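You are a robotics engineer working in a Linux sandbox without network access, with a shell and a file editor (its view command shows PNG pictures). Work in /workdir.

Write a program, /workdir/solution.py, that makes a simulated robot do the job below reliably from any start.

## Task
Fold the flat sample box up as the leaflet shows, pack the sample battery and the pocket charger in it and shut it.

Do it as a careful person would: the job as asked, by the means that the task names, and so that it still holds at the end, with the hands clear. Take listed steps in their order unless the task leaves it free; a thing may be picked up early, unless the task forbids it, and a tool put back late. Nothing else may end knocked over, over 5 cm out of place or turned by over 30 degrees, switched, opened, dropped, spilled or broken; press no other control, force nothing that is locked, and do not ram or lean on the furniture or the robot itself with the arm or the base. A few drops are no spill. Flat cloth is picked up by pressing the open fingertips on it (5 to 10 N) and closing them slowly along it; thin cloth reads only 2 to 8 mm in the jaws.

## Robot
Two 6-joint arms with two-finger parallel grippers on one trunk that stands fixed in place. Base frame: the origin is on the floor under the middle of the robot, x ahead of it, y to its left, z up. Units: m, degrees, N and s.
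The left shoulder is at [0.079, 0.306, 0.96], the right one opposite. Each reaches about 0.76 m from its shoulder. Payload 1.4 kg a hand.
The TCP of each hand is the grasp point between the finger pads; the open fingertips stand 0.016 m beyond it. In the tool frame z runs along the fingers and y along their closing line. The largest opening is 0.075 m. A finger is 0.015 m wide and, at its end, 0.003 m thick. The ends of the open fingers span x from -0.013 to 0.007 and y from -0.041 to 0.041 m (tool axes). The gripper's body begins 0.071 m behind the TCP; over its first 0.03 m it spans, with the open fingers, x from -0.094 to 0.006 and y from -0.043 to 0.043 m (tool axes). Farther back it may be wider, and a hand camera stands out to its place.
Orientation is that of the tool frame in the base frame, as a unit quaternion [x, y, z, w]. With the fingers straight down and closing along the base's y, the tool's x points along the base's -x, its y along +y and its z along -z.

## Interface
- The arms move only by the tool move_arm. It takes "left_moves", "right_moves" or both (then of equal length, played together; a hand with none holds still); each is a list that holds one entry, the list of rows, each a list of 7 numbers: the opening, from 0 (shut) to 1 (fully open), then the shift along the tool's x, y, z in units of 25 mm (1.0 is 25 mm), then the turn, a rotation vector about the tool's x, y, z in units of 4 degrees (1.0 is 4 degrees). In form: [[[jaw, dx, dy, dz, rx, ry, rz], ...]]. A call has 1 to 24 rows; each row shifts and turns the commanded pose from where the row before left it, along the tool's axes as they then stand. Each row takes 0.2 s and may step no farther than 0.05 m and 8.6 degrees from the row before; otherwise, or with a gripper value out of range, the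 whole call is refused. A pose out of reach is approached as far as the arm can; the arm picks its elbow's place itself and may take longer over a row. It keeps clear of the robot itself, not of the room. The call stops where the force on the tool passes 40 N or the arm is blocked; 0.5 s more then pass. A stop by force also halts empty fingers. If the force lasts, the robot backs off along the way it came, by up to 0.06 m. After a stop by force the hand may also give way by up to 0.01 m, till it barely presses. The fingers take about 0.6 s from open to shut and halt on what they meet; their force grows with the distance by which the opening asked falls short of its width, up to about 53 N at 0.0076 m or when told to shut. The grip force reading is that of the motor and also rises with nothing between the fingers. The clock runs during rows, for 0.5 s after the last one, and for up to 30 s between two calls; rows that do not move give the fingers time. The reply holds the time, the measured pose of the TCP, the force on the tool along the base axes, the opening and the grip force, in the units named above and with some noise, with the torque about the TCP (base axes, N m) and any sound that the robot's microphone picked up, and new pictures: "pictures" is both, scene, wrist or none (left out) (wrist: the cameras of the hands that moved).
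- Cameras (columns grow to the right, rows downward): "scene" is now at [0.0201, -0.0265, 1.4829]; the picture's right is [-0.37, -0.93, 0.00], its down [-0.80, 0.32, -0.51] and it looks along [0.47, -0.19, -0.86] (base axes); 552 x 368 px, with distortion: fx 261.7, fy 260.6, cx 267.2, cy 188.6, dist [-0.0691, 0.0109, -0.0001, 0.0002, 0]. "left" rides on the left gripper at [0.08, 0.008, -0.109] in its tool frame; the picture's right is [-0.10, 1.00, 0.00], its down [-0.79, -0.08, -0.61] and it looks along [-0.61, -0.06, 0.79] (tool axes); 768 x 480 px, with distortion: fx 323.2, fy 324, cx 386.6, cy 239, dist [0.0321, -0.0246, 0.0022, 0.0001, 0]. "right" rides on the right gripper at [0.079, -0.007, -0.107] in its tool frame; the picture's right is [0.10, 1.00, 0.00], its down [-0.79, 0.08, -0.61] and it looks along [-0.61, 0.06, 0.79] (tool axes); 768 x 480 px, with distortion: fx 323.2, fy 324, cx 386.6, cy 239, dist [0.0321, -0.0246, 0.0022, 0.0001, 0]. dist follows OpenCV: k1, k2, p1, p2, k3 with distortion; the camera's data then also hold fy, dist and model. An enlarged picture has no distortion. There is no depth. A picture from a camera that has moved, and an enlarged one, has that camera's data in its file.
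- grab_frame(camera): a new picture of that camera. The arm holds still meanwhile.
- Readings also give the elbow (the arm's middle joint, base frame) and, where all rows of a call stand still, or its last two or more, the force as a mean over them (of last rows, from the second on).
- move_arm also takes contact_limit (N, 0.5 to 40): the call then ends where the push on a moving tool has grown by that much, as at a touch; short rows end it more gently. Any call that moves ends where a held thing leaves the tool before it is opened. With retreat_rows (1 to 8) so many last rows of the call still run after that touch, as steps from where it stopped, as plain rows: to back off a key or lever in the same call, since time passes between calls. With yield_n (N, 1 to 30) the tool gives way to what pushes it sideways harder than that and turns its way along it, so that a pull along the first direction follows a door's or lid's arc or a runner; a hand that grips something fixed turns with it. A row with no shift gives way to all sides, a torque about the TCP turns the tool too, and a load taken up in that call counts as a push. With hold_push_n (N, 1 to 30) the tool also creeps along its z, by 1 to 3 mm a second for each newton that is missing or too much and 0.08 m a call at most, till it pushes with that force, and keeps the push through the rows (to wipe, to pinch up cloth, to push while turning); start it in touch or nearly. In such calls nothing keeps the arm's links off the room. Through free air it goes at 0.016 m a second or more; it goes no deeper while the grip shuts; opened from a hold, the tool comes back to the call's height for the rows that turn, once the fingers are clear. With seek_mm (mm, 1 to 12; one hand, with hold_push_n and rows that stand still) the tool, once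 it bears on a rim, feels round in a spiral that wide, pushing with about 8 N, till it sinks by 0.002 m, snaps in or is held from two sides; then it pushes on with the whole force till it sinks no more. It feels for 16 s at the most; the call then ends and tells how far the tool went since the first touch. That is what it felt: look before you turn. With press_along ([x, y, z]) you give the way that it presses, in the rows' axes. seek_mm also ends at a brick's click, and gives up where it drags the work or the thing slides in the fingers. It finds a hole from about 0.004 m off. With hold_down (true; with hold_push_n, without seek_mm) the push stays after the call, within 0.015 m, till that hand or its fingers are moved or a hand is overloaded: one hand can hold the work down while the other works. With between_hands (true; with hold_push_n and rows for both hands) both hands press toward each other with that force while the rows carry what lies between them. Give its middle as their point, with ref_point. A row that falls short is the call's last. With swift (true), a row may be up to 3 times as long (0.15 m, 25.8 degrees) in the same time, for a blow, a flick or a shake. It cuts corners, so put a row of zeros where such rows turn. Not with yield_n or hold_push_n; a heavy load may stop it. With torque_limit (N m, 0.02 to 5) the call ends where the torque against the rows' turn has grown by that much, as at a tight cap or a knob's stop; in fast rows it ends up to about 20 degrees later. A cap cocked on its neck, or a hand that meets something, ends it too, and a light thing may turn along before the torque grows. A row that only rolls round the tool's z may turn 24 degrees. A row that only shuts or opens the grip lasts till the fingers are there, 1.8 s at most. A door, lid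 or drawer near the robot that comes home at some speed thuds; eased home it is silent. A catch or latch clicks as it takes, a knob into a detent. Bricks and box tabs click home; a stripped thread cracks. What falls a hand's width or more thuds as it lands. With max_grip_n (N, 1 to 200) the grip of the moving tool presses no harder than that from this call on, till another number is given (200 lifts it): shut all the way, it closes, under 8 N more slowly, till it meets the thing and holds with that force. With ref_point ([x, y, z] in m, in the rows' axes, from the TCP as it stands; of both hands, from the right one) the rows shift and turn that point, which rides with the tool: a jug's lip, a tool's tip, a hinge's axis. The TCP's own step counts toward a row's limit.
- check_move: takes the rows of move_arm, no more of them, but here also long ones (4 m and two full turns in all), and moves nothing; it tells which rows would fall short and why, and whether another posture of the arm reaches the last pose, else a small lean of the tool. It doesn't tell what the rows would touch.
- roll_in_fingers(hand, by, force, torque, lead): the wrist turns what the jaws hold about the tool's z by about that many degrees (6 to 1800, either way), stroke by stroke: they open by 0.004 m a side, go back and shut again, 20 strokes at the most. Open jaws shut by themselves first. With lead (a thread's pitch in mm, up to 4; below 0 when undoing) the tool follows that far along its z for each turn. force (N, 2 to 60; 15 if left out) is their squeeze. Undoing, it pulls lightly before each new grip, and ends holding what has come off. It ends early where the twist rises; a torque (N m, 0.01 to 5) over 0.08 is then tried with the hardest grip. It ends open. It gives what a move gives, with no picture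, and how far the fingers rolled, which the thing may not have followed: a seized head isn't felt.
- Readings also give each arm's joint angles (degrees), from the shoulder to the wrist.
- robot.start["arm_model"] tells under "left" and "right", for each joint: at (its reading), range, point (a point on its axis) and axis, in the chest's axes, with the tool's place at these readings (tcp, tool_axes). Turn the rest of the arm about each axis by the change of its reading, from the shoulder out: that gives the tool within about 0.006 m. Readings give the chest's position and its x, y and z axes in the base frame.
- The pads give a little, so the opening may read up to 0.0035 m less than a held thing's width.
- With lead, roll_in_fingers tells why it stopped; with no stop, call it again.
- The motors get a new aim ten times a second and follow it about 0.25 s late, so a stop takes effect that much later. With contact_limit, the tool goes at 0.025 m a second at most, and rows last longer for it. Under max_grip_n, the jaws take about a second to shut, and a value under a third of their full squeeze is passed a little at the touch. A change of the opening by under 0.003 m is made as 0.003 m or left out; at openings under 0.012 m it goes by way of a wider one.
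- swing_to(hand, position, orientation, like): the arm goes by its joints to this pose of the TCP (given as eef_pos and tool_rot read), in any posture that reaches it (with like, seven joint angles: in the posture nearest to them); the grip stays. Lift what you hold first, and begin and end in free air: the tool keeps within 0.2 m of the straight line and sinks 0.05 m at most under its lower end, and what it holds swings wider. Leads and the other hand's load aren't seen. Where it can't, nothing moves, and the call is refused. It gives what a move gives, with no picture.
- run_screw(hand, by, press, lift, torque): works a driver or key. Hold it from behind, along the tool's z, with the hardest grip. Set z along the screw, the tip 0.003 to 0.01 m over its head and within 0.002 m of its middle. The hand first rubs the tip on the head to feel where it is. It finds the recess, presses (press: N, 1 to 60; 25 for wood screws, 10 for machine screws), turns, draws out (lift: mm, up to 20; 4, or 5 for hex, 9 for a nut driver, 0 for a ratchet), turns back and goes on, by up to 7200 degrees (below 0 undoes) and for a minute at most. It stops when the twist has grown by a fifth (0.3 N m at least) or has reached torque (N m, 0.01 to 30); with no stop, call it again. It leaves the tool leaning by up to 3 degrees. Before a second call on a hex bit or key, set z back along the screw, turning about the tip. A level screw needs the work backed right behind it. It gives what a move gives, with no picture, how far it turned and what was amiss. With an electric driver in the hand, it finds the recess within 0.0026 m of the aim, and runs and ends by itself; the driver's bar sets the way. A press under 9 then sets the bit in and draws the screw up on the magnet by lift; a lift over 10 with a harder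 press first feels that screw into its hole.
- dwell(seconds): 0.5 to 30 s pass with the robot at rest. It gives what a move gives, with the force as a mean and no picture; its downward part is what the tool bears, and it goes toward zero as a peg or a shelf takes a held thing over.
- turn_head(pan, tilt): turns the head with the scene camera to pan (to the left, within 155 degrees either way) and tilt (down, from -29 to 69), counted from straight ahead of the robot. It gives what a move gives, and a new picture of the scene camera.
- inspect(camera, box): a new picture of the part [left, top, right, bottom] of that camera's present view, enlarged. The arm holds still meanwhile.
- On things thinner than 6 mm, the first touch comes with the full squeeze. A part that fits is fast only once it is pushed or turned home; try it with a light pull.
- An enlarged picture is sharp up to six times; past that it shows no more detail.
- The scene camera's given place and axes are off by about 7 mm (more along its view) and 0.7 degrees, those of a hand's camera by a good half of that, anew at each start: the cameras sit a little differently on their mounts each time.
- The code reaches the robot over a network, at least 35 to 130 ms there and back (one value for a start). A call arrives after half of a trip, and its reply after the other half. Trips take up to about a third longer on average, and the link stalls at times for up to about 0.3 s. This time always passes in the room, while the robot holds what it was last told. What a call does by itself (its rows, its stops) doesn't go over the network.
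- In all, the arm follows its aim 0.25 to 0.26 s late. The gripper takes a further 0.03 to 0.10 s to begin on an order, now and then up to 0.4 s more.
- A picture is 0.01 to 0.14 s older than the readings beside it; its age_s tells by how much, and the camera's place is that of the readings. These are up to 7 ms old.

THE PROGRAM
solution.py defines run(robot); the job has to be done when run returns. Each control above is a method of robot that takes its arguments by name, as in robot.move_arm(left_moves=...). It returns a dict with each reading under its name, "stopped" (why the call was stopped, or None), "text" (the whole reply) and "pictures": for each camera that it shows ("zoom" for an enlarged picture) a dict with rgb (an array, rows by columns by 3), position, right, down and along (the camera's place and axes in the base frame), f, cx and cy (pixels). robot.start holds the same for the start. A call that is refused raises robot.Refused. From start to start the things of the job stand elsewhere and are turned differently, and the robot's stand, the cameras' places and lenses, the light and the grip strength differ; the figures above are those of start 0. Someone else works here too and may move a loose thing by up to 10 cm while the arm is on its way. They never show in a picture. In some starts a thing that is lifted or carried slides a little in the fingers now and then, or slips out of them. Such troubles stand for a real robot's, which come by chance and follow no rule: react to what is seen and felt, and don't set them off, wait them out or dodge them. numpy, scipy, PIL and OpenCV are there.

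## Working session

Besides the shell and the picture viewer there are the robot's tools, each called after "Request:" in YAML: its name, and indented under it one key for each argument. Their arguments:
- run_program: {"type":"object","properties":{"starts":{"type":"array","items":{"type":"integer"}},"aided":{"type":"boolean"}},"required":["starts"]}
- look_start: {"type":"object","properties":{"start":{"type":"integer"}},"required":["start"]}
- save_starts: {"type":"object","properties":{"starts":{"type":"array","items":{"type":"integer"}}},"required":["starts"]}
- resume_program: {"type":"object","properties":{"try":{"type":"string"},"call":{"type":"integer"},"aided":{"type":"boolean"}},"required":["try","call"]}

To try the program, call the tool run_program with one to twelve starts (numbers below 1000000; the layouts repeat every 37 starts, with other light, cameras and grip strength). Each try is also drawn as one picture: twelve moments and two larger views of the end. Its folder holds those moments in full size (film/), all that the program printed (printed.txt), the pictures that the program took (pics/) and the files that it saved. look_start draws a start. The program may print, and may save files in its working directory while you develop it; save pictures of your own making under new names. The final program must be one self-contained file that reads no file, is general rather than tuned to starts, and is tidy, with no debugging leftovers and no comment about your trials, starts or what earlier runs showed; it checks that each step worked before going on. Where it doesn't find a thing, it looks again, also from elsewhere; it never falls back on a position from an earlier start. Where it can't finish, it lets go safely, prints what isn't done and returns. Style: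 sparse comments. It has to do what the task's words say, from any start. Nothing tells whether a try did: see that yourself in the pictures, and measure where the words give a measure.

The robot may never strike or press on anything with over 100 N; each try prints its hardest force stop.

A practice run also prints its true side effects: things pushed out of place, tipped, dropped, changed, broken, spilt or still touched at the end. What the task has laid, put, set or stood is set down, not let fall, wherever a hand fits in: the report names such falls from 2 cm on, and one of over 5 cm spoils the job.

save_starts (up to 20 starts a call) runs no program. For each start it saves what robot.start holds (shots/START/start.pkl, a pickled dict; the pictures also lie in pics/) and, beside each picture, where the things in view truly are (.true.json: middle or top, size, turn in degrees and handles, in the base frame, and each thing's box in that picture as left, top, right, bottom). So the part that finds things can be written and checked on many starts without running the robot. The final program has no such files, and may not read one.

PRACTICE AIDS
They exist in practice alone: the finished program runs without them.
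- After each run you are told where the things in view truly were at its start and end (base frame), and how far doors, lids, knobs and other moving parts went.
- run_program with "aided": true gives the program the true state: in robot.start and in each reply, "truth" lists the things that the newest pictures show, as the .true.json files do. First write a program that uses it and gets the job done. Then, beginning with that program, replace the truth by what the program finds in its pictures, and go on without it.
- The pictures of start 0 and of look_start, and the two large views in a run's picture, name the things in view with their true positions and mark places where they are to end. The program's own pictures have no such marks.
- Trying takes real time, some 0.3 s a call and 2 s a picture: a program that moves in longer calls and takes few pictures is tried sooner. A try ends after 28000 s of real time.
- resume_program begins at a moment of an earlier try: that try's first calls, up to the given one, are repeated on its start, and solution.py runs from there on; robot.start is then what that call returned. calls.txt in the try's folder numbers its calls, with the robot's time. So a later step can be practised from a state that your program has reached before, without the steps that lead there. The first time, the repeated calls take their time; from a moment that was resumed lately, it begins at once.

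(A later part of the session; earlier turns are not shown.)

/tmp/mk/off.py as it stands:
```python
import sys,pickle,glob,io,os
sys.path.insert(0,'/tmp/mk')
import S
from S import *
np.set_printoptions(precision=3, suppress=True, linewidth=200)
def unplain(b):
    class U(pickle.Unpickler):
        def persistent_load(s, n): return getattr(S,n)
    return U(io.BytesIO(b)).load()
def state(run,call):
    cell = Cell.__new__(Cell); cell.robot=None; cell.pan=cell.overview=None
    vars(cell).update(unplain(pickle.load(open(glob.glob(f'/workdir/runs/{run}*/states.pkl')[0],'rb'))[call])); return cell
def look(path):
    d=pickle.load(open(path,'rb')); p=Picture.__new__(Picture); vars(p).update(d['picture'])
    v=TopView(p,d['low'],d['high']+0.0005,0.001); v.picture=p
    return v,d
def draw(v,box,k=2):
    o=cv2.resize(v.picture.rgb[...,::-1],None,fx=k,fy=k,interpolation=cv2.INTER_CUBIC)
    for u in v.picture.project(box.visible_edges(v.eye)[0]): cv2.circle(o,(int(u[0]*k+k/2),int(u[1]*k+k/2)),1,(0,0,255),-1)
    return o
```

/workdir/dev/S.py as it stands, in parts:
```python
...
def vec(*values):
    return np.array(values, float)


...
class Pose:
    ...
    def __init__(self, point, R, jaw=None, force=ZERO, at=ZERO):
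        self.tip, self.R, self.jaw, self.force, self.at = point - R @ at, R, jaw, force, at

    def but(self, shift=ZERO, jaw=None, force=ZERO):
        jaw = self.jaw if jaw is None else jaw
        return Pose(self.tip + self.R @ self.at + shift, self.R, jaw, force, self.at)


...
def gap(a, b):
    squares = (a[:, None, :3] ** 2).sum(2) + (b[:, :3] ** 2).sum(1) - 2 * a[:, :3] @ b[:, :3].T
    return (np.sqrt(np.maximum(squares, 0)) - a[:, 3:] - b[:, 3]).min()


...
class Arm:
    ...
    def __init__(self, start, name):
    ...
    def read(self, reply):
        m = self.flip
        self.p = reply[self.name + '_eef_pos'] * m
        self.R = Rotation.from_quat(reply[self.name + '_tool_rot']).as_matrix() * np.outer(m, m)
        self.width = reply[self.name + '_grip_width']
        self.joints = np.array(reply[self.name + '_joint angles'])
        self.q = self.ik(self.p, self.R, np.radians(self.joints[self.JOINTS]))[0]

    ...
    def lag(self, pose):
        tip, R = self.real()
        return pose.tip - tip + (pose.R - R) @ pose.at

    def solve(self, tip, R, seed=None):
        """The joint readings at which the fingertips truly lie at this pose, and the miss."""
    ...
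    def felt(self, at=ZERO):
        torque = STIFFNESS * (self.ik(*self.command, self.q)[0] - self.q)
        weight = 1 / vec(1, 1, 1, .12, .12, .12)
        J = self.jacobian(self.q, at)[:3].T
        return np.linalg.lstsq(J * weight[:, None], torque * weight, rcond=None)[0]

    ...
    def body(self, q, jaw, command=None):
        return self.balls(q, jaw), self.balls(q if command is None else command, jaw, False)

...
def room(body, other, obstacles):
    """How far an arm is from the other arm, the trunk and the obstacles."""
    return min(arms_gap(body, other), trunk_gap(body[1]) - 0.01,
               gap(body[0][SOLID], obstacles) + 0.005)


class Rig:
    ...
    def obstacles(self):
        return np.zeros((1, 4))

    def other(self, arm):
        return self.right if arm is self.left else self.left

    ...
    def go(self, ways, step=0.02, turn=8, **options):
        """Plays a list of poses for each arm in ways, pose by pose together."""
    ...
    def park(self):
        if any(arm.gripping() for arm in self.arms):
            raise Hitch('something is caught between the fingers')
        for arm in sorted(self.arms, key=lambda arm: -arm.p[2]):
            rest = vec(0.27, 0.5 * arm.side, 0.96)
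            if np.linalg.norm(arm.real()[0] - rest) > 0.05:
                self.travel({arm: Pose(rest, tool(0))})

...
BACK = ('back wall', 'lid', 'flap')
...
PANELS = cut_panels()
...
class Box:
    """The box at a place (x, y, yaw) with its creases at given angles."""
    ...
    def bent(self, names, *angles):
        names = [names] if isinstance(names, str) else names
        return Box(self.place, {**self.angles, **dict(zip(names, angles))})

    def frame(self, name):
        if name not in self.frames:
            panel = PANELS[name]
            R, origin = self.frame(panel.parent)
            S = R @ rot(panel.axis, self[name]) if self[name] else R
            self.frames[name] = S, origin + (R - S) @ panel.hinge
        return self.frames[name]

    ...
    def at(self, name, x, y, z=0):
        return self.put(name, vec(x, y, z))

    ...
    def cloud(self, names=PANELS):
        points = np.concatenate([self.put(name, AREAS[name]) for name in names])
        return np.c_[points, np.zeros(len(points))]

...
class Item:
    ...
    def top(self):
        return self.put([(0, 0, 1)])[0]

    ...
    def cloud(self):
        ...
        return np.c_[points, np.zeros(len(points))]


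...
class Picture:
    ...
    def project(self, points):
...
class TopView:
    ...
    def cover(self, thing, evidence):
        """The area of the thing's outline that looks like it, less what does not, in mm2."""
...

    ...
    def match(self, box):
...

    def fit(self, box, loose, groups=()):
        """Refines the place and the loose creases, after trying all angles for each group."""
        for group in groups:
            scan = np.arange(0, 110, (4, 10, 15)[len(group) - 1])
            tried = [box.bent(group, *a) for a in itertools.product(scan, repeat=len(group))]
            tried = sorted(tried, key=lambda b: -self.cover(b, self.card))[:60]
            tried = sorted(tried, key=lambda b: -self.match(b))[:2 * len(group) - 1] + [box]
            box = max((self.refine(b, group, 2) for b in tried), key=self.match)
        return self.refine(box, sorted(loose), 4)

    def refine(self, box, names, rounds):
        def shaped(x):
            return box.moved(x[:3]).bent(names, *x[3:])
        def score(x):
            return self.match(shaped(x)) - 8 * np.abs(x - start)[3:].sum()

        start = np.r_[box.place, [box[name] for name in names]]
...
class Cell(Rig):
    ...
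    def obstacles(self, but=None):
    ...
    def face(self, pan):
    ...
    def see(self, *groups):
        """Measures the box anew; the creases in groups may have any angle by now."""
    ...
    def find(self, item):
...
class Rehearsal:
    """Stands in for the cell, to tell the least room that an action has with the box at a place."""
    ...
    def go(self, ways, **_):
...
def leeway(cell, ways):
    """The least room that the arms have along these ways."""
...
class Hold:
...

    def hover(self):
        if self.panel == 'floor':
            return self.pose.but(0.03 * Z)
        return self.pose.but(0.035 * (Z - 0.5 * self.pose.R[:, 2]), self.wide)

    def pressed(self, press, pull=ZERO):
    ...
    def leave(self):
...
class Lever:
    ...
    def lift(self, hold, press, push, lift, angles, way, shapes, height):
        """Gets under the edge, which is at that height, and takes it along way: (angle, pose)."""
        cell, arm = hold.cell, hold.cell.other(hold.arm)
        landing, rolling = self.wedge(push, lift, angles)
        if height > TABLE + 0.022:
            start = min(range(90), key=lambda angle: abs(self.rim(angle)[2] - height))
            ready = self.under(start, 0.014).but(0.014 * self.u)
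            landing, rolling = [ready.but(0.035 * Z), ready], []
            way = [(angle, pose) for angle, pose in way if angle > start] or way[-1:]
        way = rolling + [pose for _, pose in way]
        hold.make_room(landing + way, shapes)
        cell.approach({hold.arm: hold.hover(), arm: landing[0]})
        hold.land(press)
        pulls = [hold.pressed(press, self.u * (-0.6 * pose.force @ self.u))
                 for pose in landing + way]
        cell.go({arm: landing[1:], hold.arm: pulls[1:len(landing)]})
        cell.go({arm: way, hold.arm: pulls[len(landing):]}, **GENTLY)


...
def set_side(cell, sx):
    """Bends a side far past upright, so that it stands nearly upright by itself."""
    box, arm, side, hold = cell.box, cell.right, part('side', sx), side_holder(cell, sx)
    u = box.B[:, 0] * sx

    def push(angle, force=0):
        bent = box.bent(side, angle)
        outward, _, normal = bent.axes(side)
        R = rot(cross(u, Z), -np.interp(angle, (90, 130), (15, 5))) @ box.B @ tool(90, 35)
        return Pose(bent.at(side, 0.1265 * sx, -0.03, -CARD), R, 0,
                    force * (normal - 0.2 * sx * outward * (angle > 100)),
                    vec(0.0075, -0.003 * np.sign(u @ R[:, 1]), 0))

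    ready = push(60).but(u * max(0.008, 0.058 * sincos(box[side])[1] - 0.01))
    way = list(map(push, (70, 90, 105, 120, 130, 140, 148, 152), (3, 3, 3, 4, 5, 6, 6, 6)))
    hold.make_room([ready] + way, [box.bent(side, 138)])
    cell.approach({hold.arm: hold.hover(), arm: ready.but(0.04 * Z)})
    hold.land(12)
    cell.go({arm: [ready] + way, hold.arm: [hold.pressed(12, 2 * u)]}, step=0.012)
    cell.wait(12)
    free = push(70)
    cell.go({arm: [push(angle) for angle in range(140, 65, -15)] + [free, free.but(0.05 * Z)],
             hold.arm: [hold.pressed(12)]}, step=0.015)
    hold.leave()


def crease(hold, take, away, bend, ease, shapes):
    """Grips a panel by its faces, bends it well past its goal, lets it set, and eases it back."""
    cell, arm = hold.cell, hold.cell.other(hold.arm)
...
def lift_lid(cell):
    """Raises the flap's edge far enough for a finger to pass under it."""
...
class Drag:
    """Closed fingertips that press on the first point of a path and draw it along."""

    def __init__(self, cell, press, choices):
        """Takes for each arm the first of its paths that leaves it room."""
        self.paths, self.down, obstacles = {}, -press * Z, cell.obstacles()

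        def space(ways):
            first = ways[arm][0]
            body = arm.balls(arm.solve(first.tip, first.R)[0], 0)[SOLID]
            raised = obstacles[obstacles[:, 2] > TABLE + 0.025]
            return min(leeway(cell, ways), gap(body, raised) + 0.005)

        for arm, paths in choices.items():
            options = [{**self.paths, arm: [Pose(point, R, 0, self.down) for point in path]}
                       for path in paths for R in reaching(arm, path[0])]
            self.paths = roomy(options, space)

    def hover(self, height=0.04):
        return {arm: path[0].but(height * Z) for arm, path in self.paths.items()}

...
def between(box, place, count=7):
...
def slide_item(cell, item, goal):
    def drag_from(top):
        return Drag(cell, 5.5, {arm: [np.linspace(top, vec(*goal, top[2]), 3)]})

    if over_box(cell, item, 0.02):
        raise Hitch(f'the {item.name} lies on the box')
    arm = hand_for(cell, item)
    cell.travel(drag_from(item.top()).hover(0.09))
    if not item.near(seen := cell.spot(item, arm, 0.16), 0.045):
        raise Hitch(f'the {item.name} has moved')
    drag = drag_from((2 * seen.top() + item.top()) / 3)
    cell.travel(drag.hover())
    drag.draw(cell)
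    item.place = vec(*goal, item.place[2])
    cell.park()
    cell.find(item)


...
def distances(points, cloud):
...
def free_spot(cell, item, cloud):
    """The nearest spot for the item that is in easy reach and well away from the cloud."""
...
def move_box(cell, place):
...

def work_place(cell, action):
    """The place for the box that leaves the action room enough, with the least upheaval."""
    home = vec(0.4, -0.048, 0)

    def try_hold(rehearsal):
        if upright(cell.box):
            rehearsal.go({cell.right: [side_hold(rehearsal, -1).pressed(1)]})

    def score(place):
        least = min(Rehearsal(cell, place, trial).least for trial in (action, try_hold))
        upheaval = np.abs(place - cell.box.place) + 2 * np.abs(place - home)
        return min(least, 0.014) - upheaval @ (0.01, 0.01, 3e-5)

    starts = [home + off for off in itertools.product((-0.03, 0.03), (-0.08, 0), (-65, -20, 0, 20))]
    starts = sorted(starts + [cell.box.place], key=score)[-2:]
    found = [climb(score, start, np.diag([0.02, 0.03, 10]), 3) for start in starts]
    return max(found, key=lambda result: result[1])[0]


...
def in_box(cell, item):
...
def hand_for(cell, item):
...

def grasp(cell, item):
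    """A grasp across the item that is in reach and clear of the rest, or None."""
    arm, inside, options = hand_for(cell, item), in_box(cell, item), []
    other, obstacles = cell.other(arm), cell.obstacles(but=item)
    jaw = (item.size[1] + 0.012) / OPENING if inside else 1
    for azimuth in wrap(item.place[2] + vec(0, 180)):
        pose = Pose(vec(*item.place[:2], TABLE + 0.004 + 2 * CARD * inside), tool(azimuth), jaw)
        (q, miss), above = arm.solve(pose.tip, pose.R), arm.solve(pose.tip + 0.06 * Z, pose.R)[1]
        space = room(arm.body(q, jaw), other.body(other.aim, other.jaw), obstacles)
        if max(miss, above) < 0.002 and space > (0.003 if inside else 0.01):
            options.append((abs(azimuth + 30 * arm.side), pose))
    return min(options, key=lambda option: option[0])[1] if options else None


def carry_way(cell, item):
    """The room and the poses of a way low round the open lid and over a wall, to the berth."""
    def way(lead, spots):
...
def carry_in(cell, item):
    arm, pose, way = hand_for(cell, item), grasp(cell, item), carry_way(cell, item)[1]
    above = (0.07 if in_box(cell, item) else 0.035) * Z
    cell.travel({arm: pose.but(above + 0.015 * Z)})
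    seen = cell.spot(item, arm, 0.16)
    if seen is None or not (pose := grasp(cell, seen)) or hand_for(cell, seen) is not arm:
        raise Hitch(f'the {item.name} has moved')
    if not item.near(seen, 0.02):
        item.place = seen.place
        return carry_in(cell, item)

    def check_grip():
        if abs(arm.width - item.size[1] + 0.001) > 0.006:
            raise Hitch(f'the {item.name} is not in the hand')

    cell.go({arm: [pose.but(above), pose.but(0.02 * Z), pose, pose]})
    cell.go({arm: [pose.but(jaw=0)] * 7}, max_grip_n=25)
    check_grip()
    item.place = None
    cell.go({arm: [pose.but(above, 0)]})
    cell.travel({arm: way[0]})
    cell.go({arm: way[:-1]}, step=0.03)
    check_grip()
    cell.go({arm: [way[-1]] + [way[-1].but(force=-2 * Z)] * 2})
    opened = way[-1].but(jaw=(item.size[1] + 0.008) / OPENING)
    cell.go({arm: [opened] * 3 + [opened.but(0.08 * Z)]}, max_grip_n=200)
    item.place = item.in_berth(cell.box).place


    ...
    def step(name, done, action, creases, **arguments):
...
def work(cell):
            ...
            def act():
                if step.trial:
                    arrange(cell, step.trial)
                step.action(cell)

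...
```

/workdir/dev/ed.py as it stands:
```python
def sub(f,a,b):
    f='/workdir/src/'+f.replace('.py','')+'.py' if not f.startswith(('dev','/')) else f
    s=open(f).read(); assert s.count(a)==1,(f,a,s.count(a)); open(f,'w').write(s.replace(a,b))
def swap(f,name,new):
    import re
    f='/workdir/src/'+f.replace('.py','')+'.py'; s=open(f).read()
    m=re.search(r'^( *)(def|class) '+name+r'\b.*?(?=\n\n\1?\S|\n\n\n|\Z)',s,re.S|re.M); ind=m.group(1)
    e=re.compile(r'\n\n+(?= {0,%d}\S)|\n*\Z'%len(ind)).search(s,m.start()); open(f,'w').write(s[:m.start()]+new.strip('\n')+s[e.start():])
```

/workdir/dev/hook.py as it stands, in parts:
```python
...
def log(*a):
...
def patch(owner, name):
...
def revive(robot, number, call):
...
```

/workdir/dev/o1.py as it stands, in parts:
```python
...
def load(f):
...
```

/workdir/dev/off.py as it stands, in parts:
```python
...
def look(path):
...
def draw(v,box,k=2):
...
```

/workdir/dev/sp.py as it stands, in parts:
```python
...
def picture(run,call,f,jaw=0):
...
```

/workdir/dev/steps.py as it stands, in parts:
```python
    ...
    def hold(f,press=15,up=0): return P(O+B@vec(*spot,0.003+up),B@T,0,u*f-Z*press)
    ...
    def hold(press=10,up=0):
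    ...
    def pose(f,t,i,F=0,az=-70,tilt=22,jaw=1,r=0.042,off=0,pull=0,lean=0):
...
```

Request:
resume_program:
  try: "068_start41"
  call: 315
  aided: true

```text
start 41: the program ran to its end; ended at 809 s after 53 calls; force stops 0; side effects: none; picture: runs/070_start41/film.png
truly, at the start (base frame, m): flat sample box middle [0.418, -0.02, 0.741], turned 13.0 degrees; sample battery middle [0.515, 0.367, 0.748], turned -46.0 degrees; flat sample box inside top [0.418, -0.018, 0.743], turned 13.0 degrees; pocket charger middle [0.6, -0.266, 0.749], turned 122.0 degrees; flat sample box lid flap middle [0.354, 0.245, 0.741], turned to -0.0 degrees (shut 90.0, open 0.0); flat sample box left front ear middle [0.327, -0.137, 0.741], turned to -0.0 degrees (shut 90.0, open 0.0); flat sample box lid middle [0.374, 0.161, 0.741], turned to -0.0 degrees (shut 90.0, open 0.0); flat sample box left lid wing middle [0.273, 0.14, 0.741], turned to 0.0 degrees (shut 90.0, open 0.0); flat sample box inner wall middle [0.455, -0.176, 0.741], turned to -0.0 degrees (shut 90.0, open 0.0); flat sample box right lid wing middle [0.474, 0.188, 0.741], turned to 0.0 degrees (shut 90.0, open 0.0); flat sample box wall top middle [0.448, -0.145, 0.741], turned to -0.0 degrees (shut 90.0, open 0.0); flat sample box front wall middle [0.44, -0.113, 0.741], turned to -0.0 degrees (shut 90.0, open 0.0)
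truly, at the end (base frame, m): flat sample box middle [0.414, -0.035, 0.741], turned -18.0 degrees; sample battery middle [0.515, 0.367, 0.748], turned -46.0 degrees; flat sample box inside top [0.415, -0.033, 0.743], turned -18.0 degrees; pocket charger middle [0.6, -0.266, 0.749], turned 122.0 degrees; flat sample box left lid wing middle [0.374, 0.174, 0.764], turned to 0.4 degrees (shut 90.0, open 0.0); flat sample box lid flap middle [0.497, 0.216, 0.79], turned to 1.1 degrees (shut 90.0, open 0.0); flat sample box wall top middle [0.394, -0.095, 0.8], turned to 83.3 degrees (shut 90.0, open 0.0); flat sample box front wall middle [0.393, -0.099, 0.771], turned to 89.6 degrees (shut 90.0, open 0.0)
truly, parts that move: flat sample box lid flap turns from 90 (shut) to 0 (open) degrees: -0 at the start, -0 to 4.3 on the way, 1.1 at the end; flat sample box left front ear turns from 90 (shut) to 0 (open) degrees: -0 at the start, -2.2 to 150.9 on the way, 89.6 at the end; flat sample box lid turns from 90 (shut) to 0 (open) degrees: -0 at the start, -0 to 41.8 on the way, 14.9 at the end; flat sample box left lid wing turns from 90 (shut) to 0 (open) degrees: 0 at the start, 0 to 0.4 on the way, 0.4 at the end; flat sample box inner wall turns from 90 (shut) to 0 (open) degrees: -0 at the start, -0 to 106 on the way, 95.9 at the end; flat sample box right lid wing turns from 90 (shut) to 0 (open) degrees: 0 at the start, 0 to 0.3 on the way, 0.3 at the end; flat sample box wall top turns from 90 (shut) to 0 (open) degrees: -0 at the start, -0 to 96.9 on the way, 83.3 at the end; flat sample box front wall turns from 90 (shut) to 0 (open) degrees: -0 at the start, -0 to 91.4 on the way, 89.6 at the end
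```

```bash
cd /workdir; cut -c1-150 runs/070*/log.txt; ls runs/070*/pics | head -40 | tr '\n' ' '
```

```text
[323 766s]     lift 1  L[ 16 290  16]d[ 4 -1  6]F[ 0  0 -2]w74.7 R[-90 -34  40]d[0 2 0]F[ 0 -1 -9]w2.1 | box 0.414 -0.034 -18 err(-7,-13,0.1) TILT1 S-
[326 767s]     lift 2  L[  9 289  -5]d[-2 -2 -3]F[2 0 0]w74.7 R[-90 -34  40]d[0 2 0]F[ 0 -1 -8]w2.1 | box 0.414 -0.034 -18 err(-7,-13,0.1) TILT1 S-=91
[329 768s]     lift 3  L[ 17 291  -1]d[6 0 1]F[ 0  0 -4]w74.7 R[-90 -34  40]d[0 2 0]F[ 0 -1 -9]w2.1 | box 0.414 -0.034 -18 err(-7,-13,0.1) TILT1 S-=91
[332 770s]     lift 4  L[ 17 290  -1]d[ 5 -1  1]F[ 0  0 -4]w74.7 R[-90 -34  40]d[0 2 0]F[ 0 -1 -9]w2.1 | box 0.414 -0.034 -18 err(-7,-13,0.1) TILT1 S-
[335 771s]     lift 5  L[ 15 282  -1]d[ 4 -1  1]F[ 1 -2 -3]w74.9 R[-89 -33  40]d[0 3 0]F[ 0  1 -8]w2.1 | box 0.414 -0.034 -18 err(-7,-13,0.1) TILT1 S-
[338 772s]     lift 6  L[ 15 281   0]d[ 4 -2  1]F[ 0 -4 -2]w75.0 R[-90 -33  41]d[-1  3  1]F[ 0  2 -9]w2.1 | box 0.414 -0.034 -18 err(-7,-13,0.1) TILT1
[341 773s]     lift 7  L[ 15 281   0]d[ 4 -2  1]F[ 0 -4 -2]w75.0 R[-90 -33  41]d[0 3 1]F[ 0  2 -9]w2.1 | box 0.414 -0.034 -18 err(-7,-13,0.1) TILT1 S-
[344 774s]     lift 1  L[ 16 282   4]d[ 4 -2 -4]F[ 0 -4  2]w75.0 R[-90 -33  41]d[0 3 1]F[ 0  2 -9]w2.1 | box 0.414 -0.035 -18 err(-7,-12,0.1) TILT1 S-
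[347 777s]     lift 2  L[ 20 282  20]d[ 8 -1  3]F[ 0 -5  2]w75.0 R[-90 -33  41]d[0 3 1]F[ 0  2 -9]w2.1 | box 0.414 -0.035 -18 err(-7,-12,0.1) TILT1 S-
[350 778s]     lift 3  L[ 13 282  29]d[ 8 -2  8]F[ 1 -4 -1]w75.0 R[-90 -33  41]d[0 2 1]F[ 0  2 -9]w2.1 | box 0.414 -0.036 -19 err(-7,-11,1.1) TILT1 S-
[353 780s]     lift 4  L[  4 274  56]d[ 6 -1  1]F[ 0 -2  1]w74.9 R[-90 -32  40]d[0 2 0]F[ 0  1 -9]w2.1 | box 0.414 -0.036 -18 err(-7,-11,0.1) TILT1 S-
[356 782s]     lift 5  L[  3 256  98]d[5 0 1]F[ 0 -2  1]w74.9 R[-90 -32  40]d[0 2 0]F[ 0  1 -9]w2.1 | box 0.414 -0.036 -18 err(-7,-11,0.1) S-=91 FE+=9
[359 784s]     lift 6  L[  0 227 135]d[6 0 2]F[ 0 -2  1]w74.9 R[-89 -34  40]d[0 2 0]F[ 0  1 -9]w2.1 | box 0.414 -0.036 -19 err(-7,-11,1.1) S-=90 FE+=9
[362 785s]     lift 7  L[ -1 191 163]d[ 4 -5  1]F[ 0 -1  1]w74.9 R[-89 -34  40]d[0 2 0]F[ 0  1 -9]w2.1 | box 0.414 -0.036 -19 err(-7,-11,1.1) S-=90 FE
[368 808s] see box 0.414 -0.035 -18 err(-4,-14,-0.2) S+~90 S-~90 FE+~90 FE-~90 fr=90 top=83 in~98 BE+~93 BE-~90 lid~16 1s
363_zoom.json 363_zoom.png 364_scene.json 364_scene.png 367_zoom.json 367_zoom.png 370_zoom.json 370_zoom.png 371_left.json 371_left.png 373_zoom.json 373_zoom.png 374_left.json 374_left.png 376_zoom.json 376_zoom.png 377_left.json 377_left.png 379_zoom.json 379_zoom.png 380_left.json 380_left.png 382_zoom.json 382_zoom.png 383_left.json 383_left.png 385_zoom.json 385_zoom.png 386_left.json 386_left.png 388_zoom.json 388_zoom.png 389_left.json 389_left.png 391_zoom.json 391_zoom.png 392_left.json 392_left.png 394_zoom.json 394_zoom.png 
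```

```bash
cd /workdir; cat > /tmp/h.py <<'EOF'
MODE='landing'
@patch(Rig,'go')
def _(old,s,ways,**k):
    import sys
    if sys._getframe(2).f_code.co_name=='lift':
        n=max(map(len,ways.values())); phase='rolling' if k else 'landing'
        parts=[(i,i+1) for i in range(n)] if phase in MODE else [(0,n)] if phase=='landing' else [(0,3),(3,n)]
        for i,j in parts:
            old(s,{a:w[i:j] for a,w in ways.items()},**k); a,w=next(iter(ways.items())); p=w[j-1]
            log(phase,j,(a.lag(p)@s.box.B*-1e3).round(),(a.felt(p.at)@s.box.B).round(1))
    else: old(s,ways,**k)
def run(robot):
    cell = revive(robot,'068_start41',315); cell.face(0)
    lift_lid(cell); cell.park(); cell.see(BACK[:2]); print(open('log.txt').read())
EOF
./build "$(cat /tmp/h.py)"
```

```text
(no output)
```

Request:
resume_program:
  try: "068_start41"
  call: 315

```text
start 41: the program ran to its end; ended at 802 s after 20 calls; force stops 0; side effects: none; picture: runs/071_start41/film.png
truly, at the start (base frame, m): flat sample box middle [0.418, -0.02, 0.741], turned 13.0 degrees; sample battery middle [0.515, 0.367, 0.748], turned -46.0 degrees; flat sample box inside top [0.418, -0.018, 0.743], turned 13.0 degrees; pocket charger middle [0.6, -0.266, 0.749], turned 122.0 degrees; flat sample box lid flap middle [0.354, 0.245, 0.741], turned to -0.0 degrees (shut 90.0, open 0.0); flat sample box left front ear middle [0.327, -0.137, 0.741], turned to -0.0 degrees (shut 90.0, open 0.0); flat sample box lid middle [0.374, 0.161, 0.741], turned to -0.0 degrees (shut 90.0, open 0.0); flat sample box left lid wing middle [0.273, 0.14, 0.741], turned to 0.0 degrees (shut 90.0, open 0.0); flat sample box inner wall middle [0.455, -0.176, 0.741], turned to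 -0.0 degrees (shut 90.0, open 0.0); flat sample box right lid wing middle [0.474, 0.188, 0.741], turned to 0.0 degrees (shut 90.0, open 0.0); flat sample box wall top middle [0.448, -0.145, 0.741], turned to -0.0 degrees (shut 90.0, open 0.0); flat sample box front wall middle [0.44, -0.113, 0.741], turned to -0.0 degrees (shut 90.0, open 0.0)
truly, at the end (base frame, m): flat sample box middle [0.413, -0.035, 0.741], turned -18.0 degrees; sample battery middle [0.515, 0.367, 0.748], turned -46.0 degrees; flat sample box inside top [0.414, -0.034, 0.743], turned -18.0 degrees; pocket charger middle [0.6, -0.266, 0.749], turned 122.0 degrees; flat sample box left lid wing middle [0.374, 0.175, 0.759], turned to 0.4 degrees (shut 90.0, open 0.0); flat sample box lid flap middle [0.497, 0.218, 0.782], turned to 1.0 degrees (shut 90.0, open 0.0); flat sample box wall top middle [0.393, -0.096, 0.8], turned to 83.3 degrees (shut 90.0, open 0.0); flat sample box front wall middle [0.392, -0.099, 0.771], turned to 89.6 degrees (shut 90.0, open 0.0)
truly, parts that move: flat sample box lid flap turns from 90 (shut) to 0 (open) degrees: -0 at the start, -0 to 4.5 on the way, 1 at the end; flat sample box left front ear turns from 90 (shut) to 0 (open) degrees: -0 at the start, -0 to -0 on the way, -0 at the end; flat sample box lid turns from 90 (shut) to 0 (open) degrees: -0 at the start, -0 to 43.8 on the way, 15.4 at the end; flat sample box left lid wing turns from 90 (shut) to 0 (open) degrees: 0 at the start, 0 to 0.4 on the way, 0.4 at the end; flat sample box inner wall turns from 90 (shut) to 0 (open) degrees: -0 at the start, -0 to 95.9 on the way, 95.9 at the end; flat sample box right lid wing turns from 90 (shut) to 0 (open) degrees: 0 at the start, 0 to 0.3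 on the way, 0.3 at the end; flat sample box wall top turns from 90 (shut) to 0 (open) degrees: -0 at the start, -0 to 83.3 on the way, 83.3 at the end; flat sample box front wall turns from 90 (shut) to 0 (open) degrees: -0 at the start, -0 to 89.6 on the way, 89.6 at the end
[321 766s] landing 1 [ 4. -0.  5.] [ 0.5  0.4 -1.8]
[322 767s] landing 2 [-4. -2. -5.] [1.5 0.5 0.4]
[323 768s] landing 3 [ 9. -1.  1.] [ 0.1  0.5 -3.6]
[324 769s] landing 4 [ 8. -1.  1.] [ 0.1  0.5 -3.6]
[325 770s] landing 5 [ 6. -2.  1.] [ 0.2 -2.2 -2.6]
[326 771s] landing 6 [ 7. -2.  2.] [ 0.4 -3.6 -2. ]
[327 772s] landing 7 [ 7. -2.  1.] [ 0.4 -3.6 -1.9]
[328 775s] rolling 3 [ 2. -4.  4.] [ 1.2 -3.5 -0.6]
[329 779s] rolling 7 [ 3. -5. -1.] [-0.  -1.4  1.3]
[335 802s] see est [  0.409  -0.05  -18.438] S+90 S-90 FE+90 FE-90 fr90 top81 in98 BE+93 BE-90 lid17 1s
```

```bash
cd /workdir; sed -i "s/^MODE=.*/MODE='rolling'/" /tmp/h.py; ./build "$(cat /tmp/h.py)"
```

```text
(no output)
```

Request:
resume_program:
  try: "068_start41"
  call: 315

```text
start 41: the program ran to its end; ended at 801 s after 19 calls; force stops 0; side effects: none; picture: runs/072_start41/film.png
truly, at the start (base frame, m): flat sample box middle [0.418, -0.02, 0.741], turned 13.0 degrees; sample battery middle [0.515, 0.367, 0.748], turned -46.0 degrees; flat sample box inside top [0.418, -0.018, 0.743], turned 13.0 degrees; pocket charger middle [0.6, -0.266, 0.749], turned 122.0 degrees; flat sample box lid flap middle [0.354, 0.245, 0.741], turned to -0.0 degrees (shut 90.0, open 0.0); flat sample box left front ear middle [0.327, -0.137, 0.741], turned to -0.0 degrees (shut 90.0, open 0.0); flat sample box lid middle [0.374, 0.161, 0.741], turned to -0.0 degrees (shut 90.0, open 0.0); flat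 sample box left lid wing middle [0.273, 0.14, 0.741], turned to 0.0 degrees (shut 90.0, open 0.0); flat sample box inner wall middle [0.455, -0.176, 0.741], turned to -0.0 degrees (shut 90.0, open 0.0); flat sample box right lid wing middle [0.474, 0.188, 0.741], turned to 0.0 degrees (shut 90.0, open 0.0); flat sample box wall top middle [0.448, -0.145, 0.741], turned to -0.0 degrees (shut 90.0, open 0.0); flat sample box front wall middle [0.44, -0.113, 0.741], turned to -0.0 degrees (shut 90.0, open 0.0)
truly, at the end (base frame, m): flat sample box middle [0.414, -0.034, 0.742], turned -18.0 degrees; sample battery middle [0.515, 0.367, 0.748], turned -46.0 degrees; flat sample box inside top [0.414, -0.032, 0.743], turned -18.0 degrees; pocket charger middle [0.6, -0.266, 0.749], turned 122.0 degrees; flat sample box left lid wing middle [0.374, 0.178, 0.742], turned to 0.9 degrees (shut 90.0, open 0.0); flat sample box lid flap middle [0.497, 0.225, 0.742], turned to 0.0 degrees (shut 90.0, open 0.0); flat sample box wall top middle [0.394, -0.094, 0.8], turned to 83.3 degrees (shut 90.0, open 0.0); flat sample box front wall middle [0.393, -0.097, 0.771], turned to 89.6 degrees (shut 90.0, open 0.0)
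truly, parts that move: flat sample box lid flap turns from 90 (shut) to 0 (open) degrees: -0 at the start, -0 to 0.1 on the way, 0 at the end; flat sample box left front ear turns from 90 (shut) to 0 (open) degrees: -0 at the start, -0 to -0 on the way, -0 at the end; flat sample box lid turns from 90 (shut) to 0 (open) degrees: -0 at the start, -0.1 to 0.1 on the way, -0 at the end; flat sample box left lid wing turns from 90 (shut) to 0 (open) degrees: 0 at the start, 0 to 0.9 on the way, 0.9 at the end; flat sample box inner wall turns from 90 (shut) to 0 (open) degrees: -0 at the start, -0 to 95.9 on the way, 95.9 at the end; flat sample box right lid wing turns from 90 (shut) to 0 (open) degrees: 0 at the start, 0 to 0.3 on the way, 0.3 at the end; flat sample box wall top turns from 90 (shut) to 0 (open) degrees: -0 at the start, -0 to 83.3 on the way, 83.3 at the end; flat sample box front wall turns from 90 (shut) to 0 (open) degrees: -0 at the start, -0 to 89.6 on the way, 89.6 at the end
[321 768s] landing 7 [ 13. -21.   4.] [ 0.1 -0.9 -3.3]
[322 769s] rolling 1 [  2. -25.  -2.] [ 0.2 -0.7  1.3]
[323 770s] rolling 2 [ -2. -31.  -5.] [-0.1 -0.2  2.4]
[324 772s] rolling 3 [  7. -29.   4.] [ 0.3  0.2 -0.5]
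[325 773s] rolling 4 [  7. -14.   1.] [0.1 0.4 0.7]
[326 775s] rolling 5 [  4. -12.  -0.] [ 0.3 -0.   0.9]
[327 776s] rolling 6 [  4. -13.  -2.] [-0.7 -0.1  1.9]
[328 778s] rolling 7 [  5. -12.  -1.] [-0.2  0.   1.5]
[334 801s] see est [  0.409  -0.048 -18.25 ] S+90 S-90 FE+90 FE-90 fr90 top81 in98 BE+93 BE-90 1s
```

```bash
cd /workdir; grep "see\|move" runs/068_start38/log.txt | cut -c1-150 | head -20; cd dev; cat > z8.py <<'EOF'
from off import *
v,d=look('/workdir/runs/068_start38/look0154.pkl'); b=Box(*d['after']); print(d['groups'],d['loose'],b.place,v.eye)
for a in range(58,100,3):
    c=v.refine(b.bent('near side',a),[],3); print(a,c.place,round(v.match(c)),round(v.cover(c,v.card)))
o=[draw(v,b),draw(v,v.refine(b.bent('near side',83),[],3)),cv2.resize(v.picture.rgb[...,::-1],None,fx=2,fy=2,interpolation=cv2.INTER_CUBIC)]
u=(v.picture.project(b.at('near side',-.11,0))*2).astype(int); print(u,o[0].shape)
cv2.imwrite('/workdir/pics/s.png',np.concatenate([cv2.resize(x[max(0,u[1]-150):u[1]+150,max(0,u[0]-260):u[0]+260],None,fx=1.5,fy=1.5) for x in o]))
EOF
python3 z8.py
```

```text
[7 8s] see box 0.511 -0.093 -5 err(3,12,-1.0)  1s
[28 30s] see box 0.511 -0.093 -5 err(3,12,-1.0)  1s
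[30 30s] move_box [ 0.4   -0.053 -7.5  ]
[39 63s] see box 0.418 -0.071 -7 err(4,14,-0.3)  1s
[41 63s] move_box [ 0.4   -0.053 -7.5  ]
[50 91s] see box 0.402 -0.068 -7 err(4,14,-0.7)  1s
[73 122s] see box 0.402 -0.068 -7 err(4,14,-0.7)  1s
[88 159s] see box 0.402 -0.069 -8 err(4,14,-0.2) S+~71 1s
[101 202s] see box 0.403 -0.070 -7 err(4,14,-1.1) S+~81 1s
[103 202s] move_box [ 0.39  -0.048 30.   ]
[114 234s] see box 0.395 -0.055 20 err(5,14,-0.5) S+~81 1s
[116 234s] move_box [ 0.395 -0.049 29.5  ]
[126 262s] see box 0.394 -0.060 28 err(4,14,-1.1) S+~81 1s
[141 301s] see box 0.398 -0.059 31 err(5,15,-1.1) S+~81 S-~64 1s
[154 344s] see box 0.398 -0.060 31 err(8,17,-0.4) S+~81 S-~70 1s
[167 387s] see box 0.398 -0.059 31 err(9,16,-0.4) S+~81 S-~70 1s
[180 429s] see box 0.398 -0.060 31 err(9,18,-0.4) S+~81 S-~70 1s
[193 472s] see box 0.398 -0.060 31 err(9,18,-0.2) S+~81 S-~70 1s
[206 514s] see box 0.398 -0.060 31 err(9,17,-0.2) S+~81 S-~70 1s
[219 557s] see box 0.398 -0.060 31 err(9,17,-0.2) S+~81 S-~70 1s
(('near side',),) {'near side'} [ 0.406 -0.043 30.625] [0.028 0.017 1.491]
58 [ 0.407 -0.043 30.625] 98982 96379
61 [ 0.407 -0.042 30.625] 99875 97228
64 [ 0.407 -0.042 30.625] 100895 98064
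67 [ 0.407 -0.042 30.625] 102050 98921
70 [ 0.406 -0.043 30.625] 102497 99630
73 [ 0.406 -0.043 30.625] 102018 99638
76 [ 0.403 -0.045 29.875] 101909 99641
79 [ 0.403 -0.045 29.875] 102364 99646
82 [ 0.403 -0.045 29.875] 102471 99629
85 [ 0.403 -0.045 29.875] 102239 99624
88 [ 0.404 -0.044 30.25 ] 101426 99473
91 [ 0.403 -0.045 29.875] 101649 99618
94 [ 0.403 -0.045 29.875] 101581 99605
97 [ 0.403 -0.045 29.875] 101498 99603
[682 389] (744, 1104, 3)
```

View /workdir/pics/s.png

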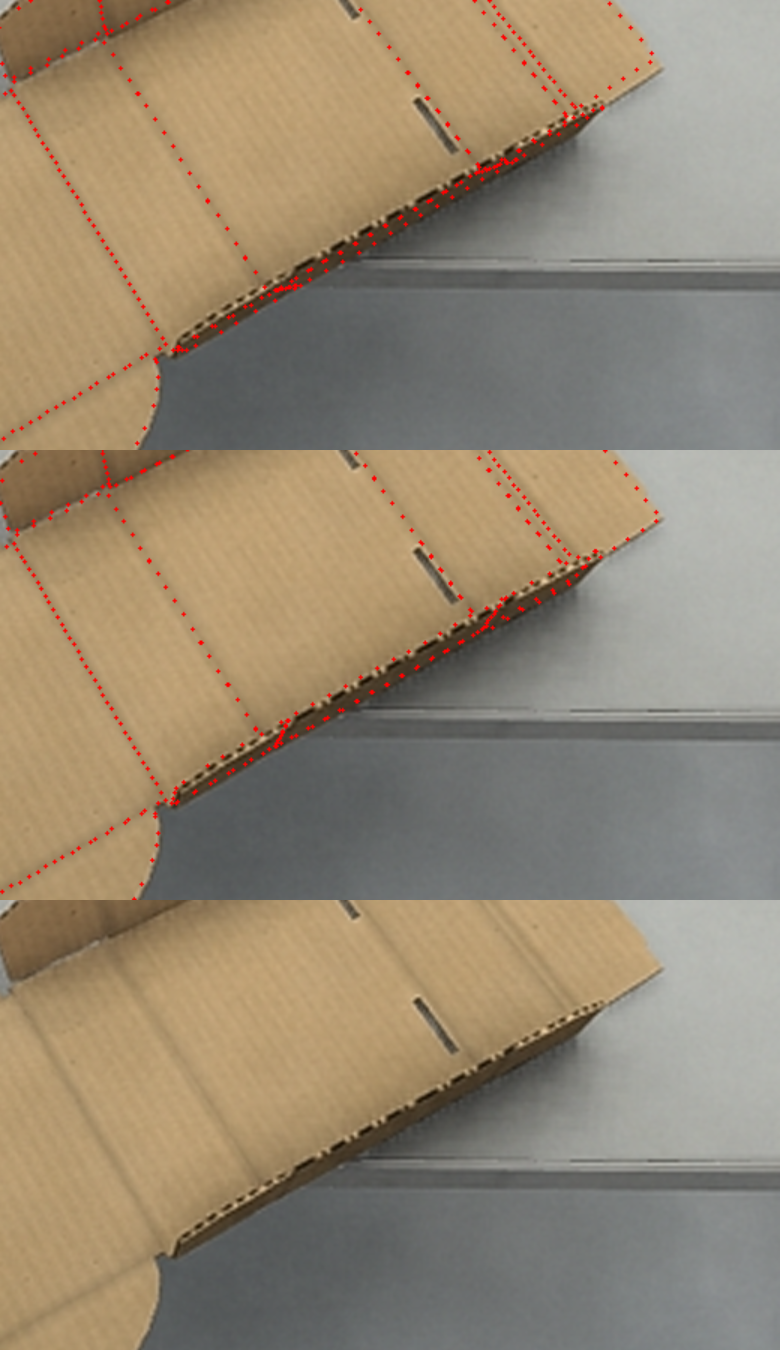

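```bash
cd /workdir/dev; cat > w15.py <<'EOF'
from ed import *
sub('f_folds','''        cell.go({arm: landing[1:], hold.arm: pulls[1:len(landing)]})
''','''        for pose, pull in zip(landing[1:], pulls[1:]):  # one by one, so that each comes to rest
            cell.go({arm: [pose], hold.arm: [pull]})
''')
sub('f_folds','''             hold.arm: [hold.pressed(12)]}, step=0.015)
    hold.leave()


def crease''','''             hold.arm: [hold.pressed(12)]}, step=0.015)
    hold.leave()
    cell.box = box.bent(side, 81)


def crease''')
swap('d_sight','fit','''
    def fit(self, box, loose, groups=()):
        """Refines the place and the loose creases, after trying all angles for each group."""
        for group in groups:
            scan = np.arange(0, 110, (4, 10, 15)[len(group) - 1])
            tried = [box.bent(group, *a) for a in itertools.product(scan, repeat=len(group))]
            tried = sorted(tried, key=lambda b: -self.cover(b, self.card))[:60]
            tried = sorted(tried, key=lambda b: -self.match(b))[:2 * len(group) - 1] + [box]
            box = max((self.refine(b, group, 2) for b in tried),
                      key=lambda b: self.match(b) - 25 * min(box.bend_to(b), 15))
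        return self.refine(box, sorted(loose), 4)
''')
sub('d_sight','''            return self.match(shaped(x)) - 8 * np.abs(x - start)[3:].sum()
''','''            return self.match(shaped(x)) - 8 * box.bend_to(shaped(x))
''')
sub('c_box','''    def frame(self, name):
''','''    def bend_to(self, other):
        return sum(abs(other[name] - self[name]) for name in PANELS)

    def frame(self, name):
''')
sub('g_job','''    def __init__(self, cell, press, choices):
        """Takes for each arm the first of its paths that leaves it room."""
        self.paths, self.down, obstacles = {}, -press * Z, cell.obstacles()
''','''    def __init__(self, cell, press, choices, height=0.04):
        """Takes for each arm the first of its paths that leaves it room."""
        self.paths, self.down, self.up, obstacles = {}, -press * Z, height * Z, cell.obstacles()
''')
sub('g_job','''            return min(leeway(cell, ways), gap(body, raised) + 0.005)
''','''            ways = {hand: [way[0].but(self.up)] + way for hand, way in ways.items()}
            return min(leeway(cell, ways), gap(body, raised) + 0.005)
''')
sub('g_job','''    def hover(self, height=0.04):
        return {arm: path[0].but(height * Z) for''','''    def hover(self):
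        return {arm: path[0].but(self.up) for''')
sub('g_job','''    def drag_from(top):
        return Drag(cell, 5.5, {arm: [np.linspace(top, vec(*goal, top[2]), 3)]})
''','''    def drag_from(top, height):
        return Drag(cell, 5.5, {arm: [np.linspace(top, vec(*goal, top[2]), 3)]}, height)
''')
sub('g_job','drag_from(item.top()).hover(0.09)','drag_from(item.top(), 0.09).hover()')
sub('g_job','drag_from((2 * seen.top() + item.top()) / 3)','drag_from((2 * seen.top() + item.top()) / 3, 0.04)')
sub('g_job','''        (q, miss), above = arm.solve(pose.tip, pose.R), arm.solve(pose.tip + 0.06 * Z, pose.R)[1]
        space = room(arm.body(q, jaw), other.body(other.aim, other.jaw), obstacles)
        if max(miss, above) < 0.002 and space > (0.003 if inside else 0.01):
''','''        body = arm.body(arm.solve(pose.tip, pose.R)[0], jaw)
        space = room(body, other.body(other.aim, other.jaw), obstacles)
        if (space > (0.003 if inside else 0.01)
                and leeway(cell, {arm: [pose.but(0.05 * Z), pose]}) > margin):
''')
sub('g_job','def grasp(cell, item):','def grasp(cell, item, margin=0.006):')
sub('g_job','pose := grasp(cell, seen))','pose := grasp(cell, seen, 0))')
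sub('g_job','''    arm, pose, way = hand_for(cell, item), grasp(cell, item), carry_way(cell, item)[1]''','''    arm, pose, way = hand_for(cell, item), grasp(cell, item, 0), carry_way(cell, item)[1]''')
sub('g_job','''def work_place(cell, action):
    """The place for the box that leaves the action room enough, with the least upheaval."""
''','''def work_place(cell, action, afresh=False):
    """The place for the box that leaves the action room enough, with the least upheaval."""
''')
sub('g_job','''        return min(least, 0.014) - upheaval @ (0.01, 0.01, 3e-5)
''','''        turned = min(abs(place[2] - cell.box.place[2]), 12)
        return min(least, 0.014) - upheaval @ (0.01, 0.01, 3e-5) + afresh * 5e-4 * turned
''')
swap('g_job','arrange','''
def arrange(cell, action, afresh):
    """Brings the box to where there is room for the action, and clears the items out of the way."""
    if cell.box['back wall'] > 60:  # the lid is in the way of the grip that moves the box
        return
    for tolerance in (0.005, 0.007, 0.01, 0.015, 1):
        loose = [item for item in cell.items if not item.packed]
        for item in loose:
            cell.find(item)
        trial = Rehearsal(cell, cell.box.place, action)
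        if afresh or trial.least < 0.01 - tolerance and tolerance < 1:
            better = Rehearsal(cell, work_place(cell, action, afresh), action)
            if afresh or better.least > trial.least + tolerance - 0.002:
                trial, afresh = better, False
        place = trial.box.place
        swept = np.concatenate(trial.swept + [box.cloud() for box in between(cell.box, place, 4)])
        for item in loose * 3:
            if distances(item.cloud(), swept).min() < 0.035 and not in_box(cell, item):
                slide_item(cell, item, free_spot(cell, item, swept))
        if (place == cell.box.place).all():
            return
        move_box(cell, place)
''')
sub('g_job','arrange(cell, step.trial)\n','arrange(cell, step.trial, afresh=tries[step.action] in (3, 5))\n')
EOF
python3 w15.py; cd ..; ./build; awk 'length>100' dev/S.py; cd dev; cat > z9.py <<'EOF'
from off import *
import sys
for d in sorted(glob.glob('/workdir/runs/06[78]_*'))[int(sys.argv[1])::2]:
    for f in sorted(glob.glob(d+'/look*.pkl')):
        r=pickle.load(open(f,'rb'))
        if not r['groups']: continue
        v,r=look(f); b=Box(*r['before']); g=r['groups'][0]; old=Box(*r['after'])
        if g[0].endswith('side') and b[g[0]]>42: b=b.bent(g[0],81)
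        n=v.fit(b,r['loose'],r['groups'])
        if old.bend_to(n)>5 or np.abs(n.place-old.place)[:2].max()>.002: print(f[14:],{k:(round(b[k]),round(old[k]),round(n[k]),r['truth'] and round(np.nan_to_num(r['truth'][1][k],nan=-1))) for k in PANELS if abs(old[k]-n[k])>2},(n.place-old.place),flush=True)
EOF
(timeout 570 python3 z9.py 0 > /tmp/a0 & timeout 570 python3 z9.py 1 > /tmp/a1; wait); cat /tmp/a0 /tmp/a1
```

```text
067_start12/look0188.pkl {'near front ear': (0, 85, 2, -1)} [0. 0. 0.]
067_start12/look0278.pkl {'near back ear': (0, 93, 2, -1)} [0. 0. 0.]
067_start14/look0304.pkl {'near front ear': (0, 92, 1, 90)} [0. 0. 0.]
067_start14/look0398.pkl {'near back ear': (0, 92, 3, -1)} [0. 0. 0.]
067_start3/look0156.pkl {'near front ear': (0, 88, 0, 90)} [0. 0. 0.]
067_start3/look0239.pkl {'near back ear': (0, 92, 3, -1)} [-0.  0.  0.]
067_start3/look0405.pkl {'flap': (90, 75, 90, -1)} [0. 0. 0.]
067_start39/look0160.pkl {'near front ear': (0, 84, 1, 90)} [0. 0. 0.]
067_start39/look0266.pkl {'near back ear': (0, 93, 2, -1)} [0. 0. 0.]
067_start42/look0196.pkl {'near front ear': (0, 87, 0, 90)} [0. 0. 0.]
067_start42/look0280.pkl {'near back ear': (0, 93, 3, -1)} [0. 0. 0.]
067_start7/look0096.pkl {'far side': (0, 72, -1, -1)} [-0.  0.  0.]
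067_start7/look0177.pkl {'near front ear': (0, 88, 0, 90)} [0. 0. 0.]
067_start7/look0270.pkl {'near back ear': (0, 81, 3, -1)} [0. 0. 0.]
067_start7/look0446.pkl {'back wall': (90, 90, 88, -1), 'lid': (84, 91, 93, -1), 'flap': (73, 64, 74, -1)} [ 0.    -0.002 -0.375]
068_start38/look0154.pkl {'near side': (81, 70, 82, -1)} [-0.004 -0.002 -0.75 ]
068_start38/look0193.pkl {'near side': (81, 70, 82, -1)} [-0.004 -0.002 -0.938]
068_start38/look0206.pkl {'near side': (81, 70, 82, -1)} [-0.004 -0.002 -0.75 ]
068_start41/look0207.pkl {'near front ear': (0, 92, 2, 90)} [0. 0. 0.]
068_start41/look0315.pkl {'near back ear': (0, 90, 0, -1)} [ 0.    -0.001  0.   ]
068_start48/look0278.pkl {'near front ear': (0, 88, 2, 90)} [0. 0. 0.]
068_start48/look0370.pkl {'near back ear': (0, 85, 3, -1)} [0. 0. 0.]
068_start53/look0228.pkl {'near front ear': (0, 86, 2, 90)} [0. 0. 0.]
068_start53/look0320.pkl {'near back ear': (0, 93, 3, -1)} [0. 0. 0.]
068_start55/look0156.pkl {'near front ear': (0, 90, 1, 90)} [0. 0. 0.]
068_start55/look0269.pkl {'near back ear': (0, 93, 4, -1)} [0. 0. 0.]
068_start76/look0174.pkl {'near front ear': (0, 84, 2, 90)} [0. 0. 0.]
068_start76/look0268.pkl {'near back ear': (0, 94, 2, -1)} [ 0. -0.  0.]
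067_start13/look0191.pkl {'near front ear': (0, 92, 1, 90)} [0. 0. 0.]
067_start13/look0292.pkl {'near back ear': (0, 91, 1, -1)} [-0.    -0.001  0.   ]
067_start15/look0088.pkl {'far side': (0, 72, 0, -1)} [-0.  0.  0.]
067_start15/look0171.pkl {'near front ear': (0, 88, 0, 91)} [0. 0. 0.]
067_start15/look0262.pkl {'near back ear': (0, 93, 3, -1)} [0. 0. 0.]
067_start15/look0426.pkl {'flap': (78, 105, 75, -1)} [0.    0.    0.188]
067_start37/look0178.pkl {'near front ear': (0, 92, 2, 89)} [ 0.    -0.    -0.188]
067_start37/look0288.pkl {'near back ear': (0, 88, 0, -1)} [0. 0. 0.]
067_start37/look0474.pkl {'back wall': (92, 88, 96, -1), 'lid': (80, 92, 82, -1), 'flap': (76, 69, 74, -1)} [0.    0.003 0.   ]
067_start4/look0189.pkl {'near front ear': (0, 91, 1, 90)} [0. 0. 0.]
067_start4/look0272.pkl {'near back ear': (0, 84, 3, -1)} [0. 0. 0.]
067_start6/look0205.pkl {'near front ear': (0, 84, 2, 90)} [0. 0. 0.]
067_start6/look0298.pkl {'near back ear': (0, 93, 3, -1)} [0. 0. 0.]
067_start6/look0480.pkl {'flap': (72, 75, 66, -1)} [-0.     0.001 -0.188]
067_start8/look0228.pkl {'near front ear': (0, 92, 2, 90)} [0. 0. 0.]
067_start8/look0326.pkl {'near back ear': (0, 88, 2, 91)} [0. 0. 0.]
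068_start4/look0174.pkl {'near front ear': (0, 88, 1, 90)} [0. 0. 0.]
068_start4/look0266.pkl {'near back ear': (0, 84, 0, -1)} [0. 0. 0.]
068_start46/look0115.pkl {'far side': (0, 71, 0, -1)} [0. 0. 0.]
068_start46/look0208.pkl {'near front ear': (0, 88, 1, 90)} [0. 0. 0.]
068_start46/look0303.pkl {'near back ear': (0, 93, 2, -1)} [0. 0. 0.]
068_start51/look0231.pkl {'near front ear': (0, 92, 2, 90)} [0. 0. 0.]
068_start51/look0323.pkl {'near back ear': (0, 92, 2, -1)} [0. 0. 0.]
068_start54/look0225.pkl {'near front ear': (0, 88, 1, 90)} [0. 0. 0.]
068_start54/look0329.pkl {'near back ear': (0, 92, 3, -1)} [ 0. -0.  0.]
068_start56/look0244.pkl {'near front ear': (0, 90, 1, 90)} [0. 0. 0.]
068_start56/look0359.pkl {'near back ear': (0, 89, 0, -1)} [0. 0. 0.]
068_start79/look0181.pkl {'near front ear': (0, 88, 1, 90)} [0. 0. 0.]
068_start79/look0289.pkl {'near back ear': (0, 84, 2, -1)} [0. 0. 0.]
```

```bash
cd /workdir/dev; cat > z10.py <<'EOF'
from off import *
import sys
out=[]
for d in sorted(glob.glob('/workdir/runs/06[78]_*'))[int(sys.argv[1])::2]:
    for f in sorted(glob.glob(d+'/look*.pkl')):
        r=pickle.load(open(f,'rb'))
        if not r['groups'] or len(r['groups'][0])>1: continue
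        v,r=look(f); g=r['groups'][0]; old=Box(*r['after']); b=Box(*r['before'])
        c=[v.refine(old.bent(g,a),g,2) for a in (0,30,60,70,82,100)]+[v.refine(old,g,2)]
        m=[(round(v.match(x)-v.match(old)),round(x[g[0]])) for x in c]
        out.append((g[0],f[15:],b[g[0]],old[g[0]],m))
pickle.dump(out,open(f'/tmp/z10_{sys.argv[1]}.pkl','wb'))
EOF
(timeout 570 python3 z10.py 0 & timeout 570 python3 z10.py 1; wait); python3 - <<'EOF'
import pickle,numpy as np,collections
o=sum((pickle.load(open(f'/tmp/z10_{k}.pkl','rb')) for k in(0,1)),[]); R=collections.defaultdict(list)
for n,f,b,a,m in o:
    if a<30: continue
    best=max(x for x,t in m if abs(t-a)<=7); R[n,b>42].append((best-max([x for x,t in m if abs(t-a)>25] or [-9999]),best-max(x for x,t in m if abs(t-a)>7),a))
for k,v in R.items(): v=np.array(v); print(k,len(v),'far margin',np.percentile(v[:,0],(0,10,50)).round(),'near margin',np.percentile(v[:,1],(0,10,50)).round(),'angles',np.percentile(v[:,2],(0,10,50,100)).round())
EOF
```

```text
Traceback (most recent call last):
  File "<stdin>", line 5, in <module>
ValueError: max() iterable argument is empty
```

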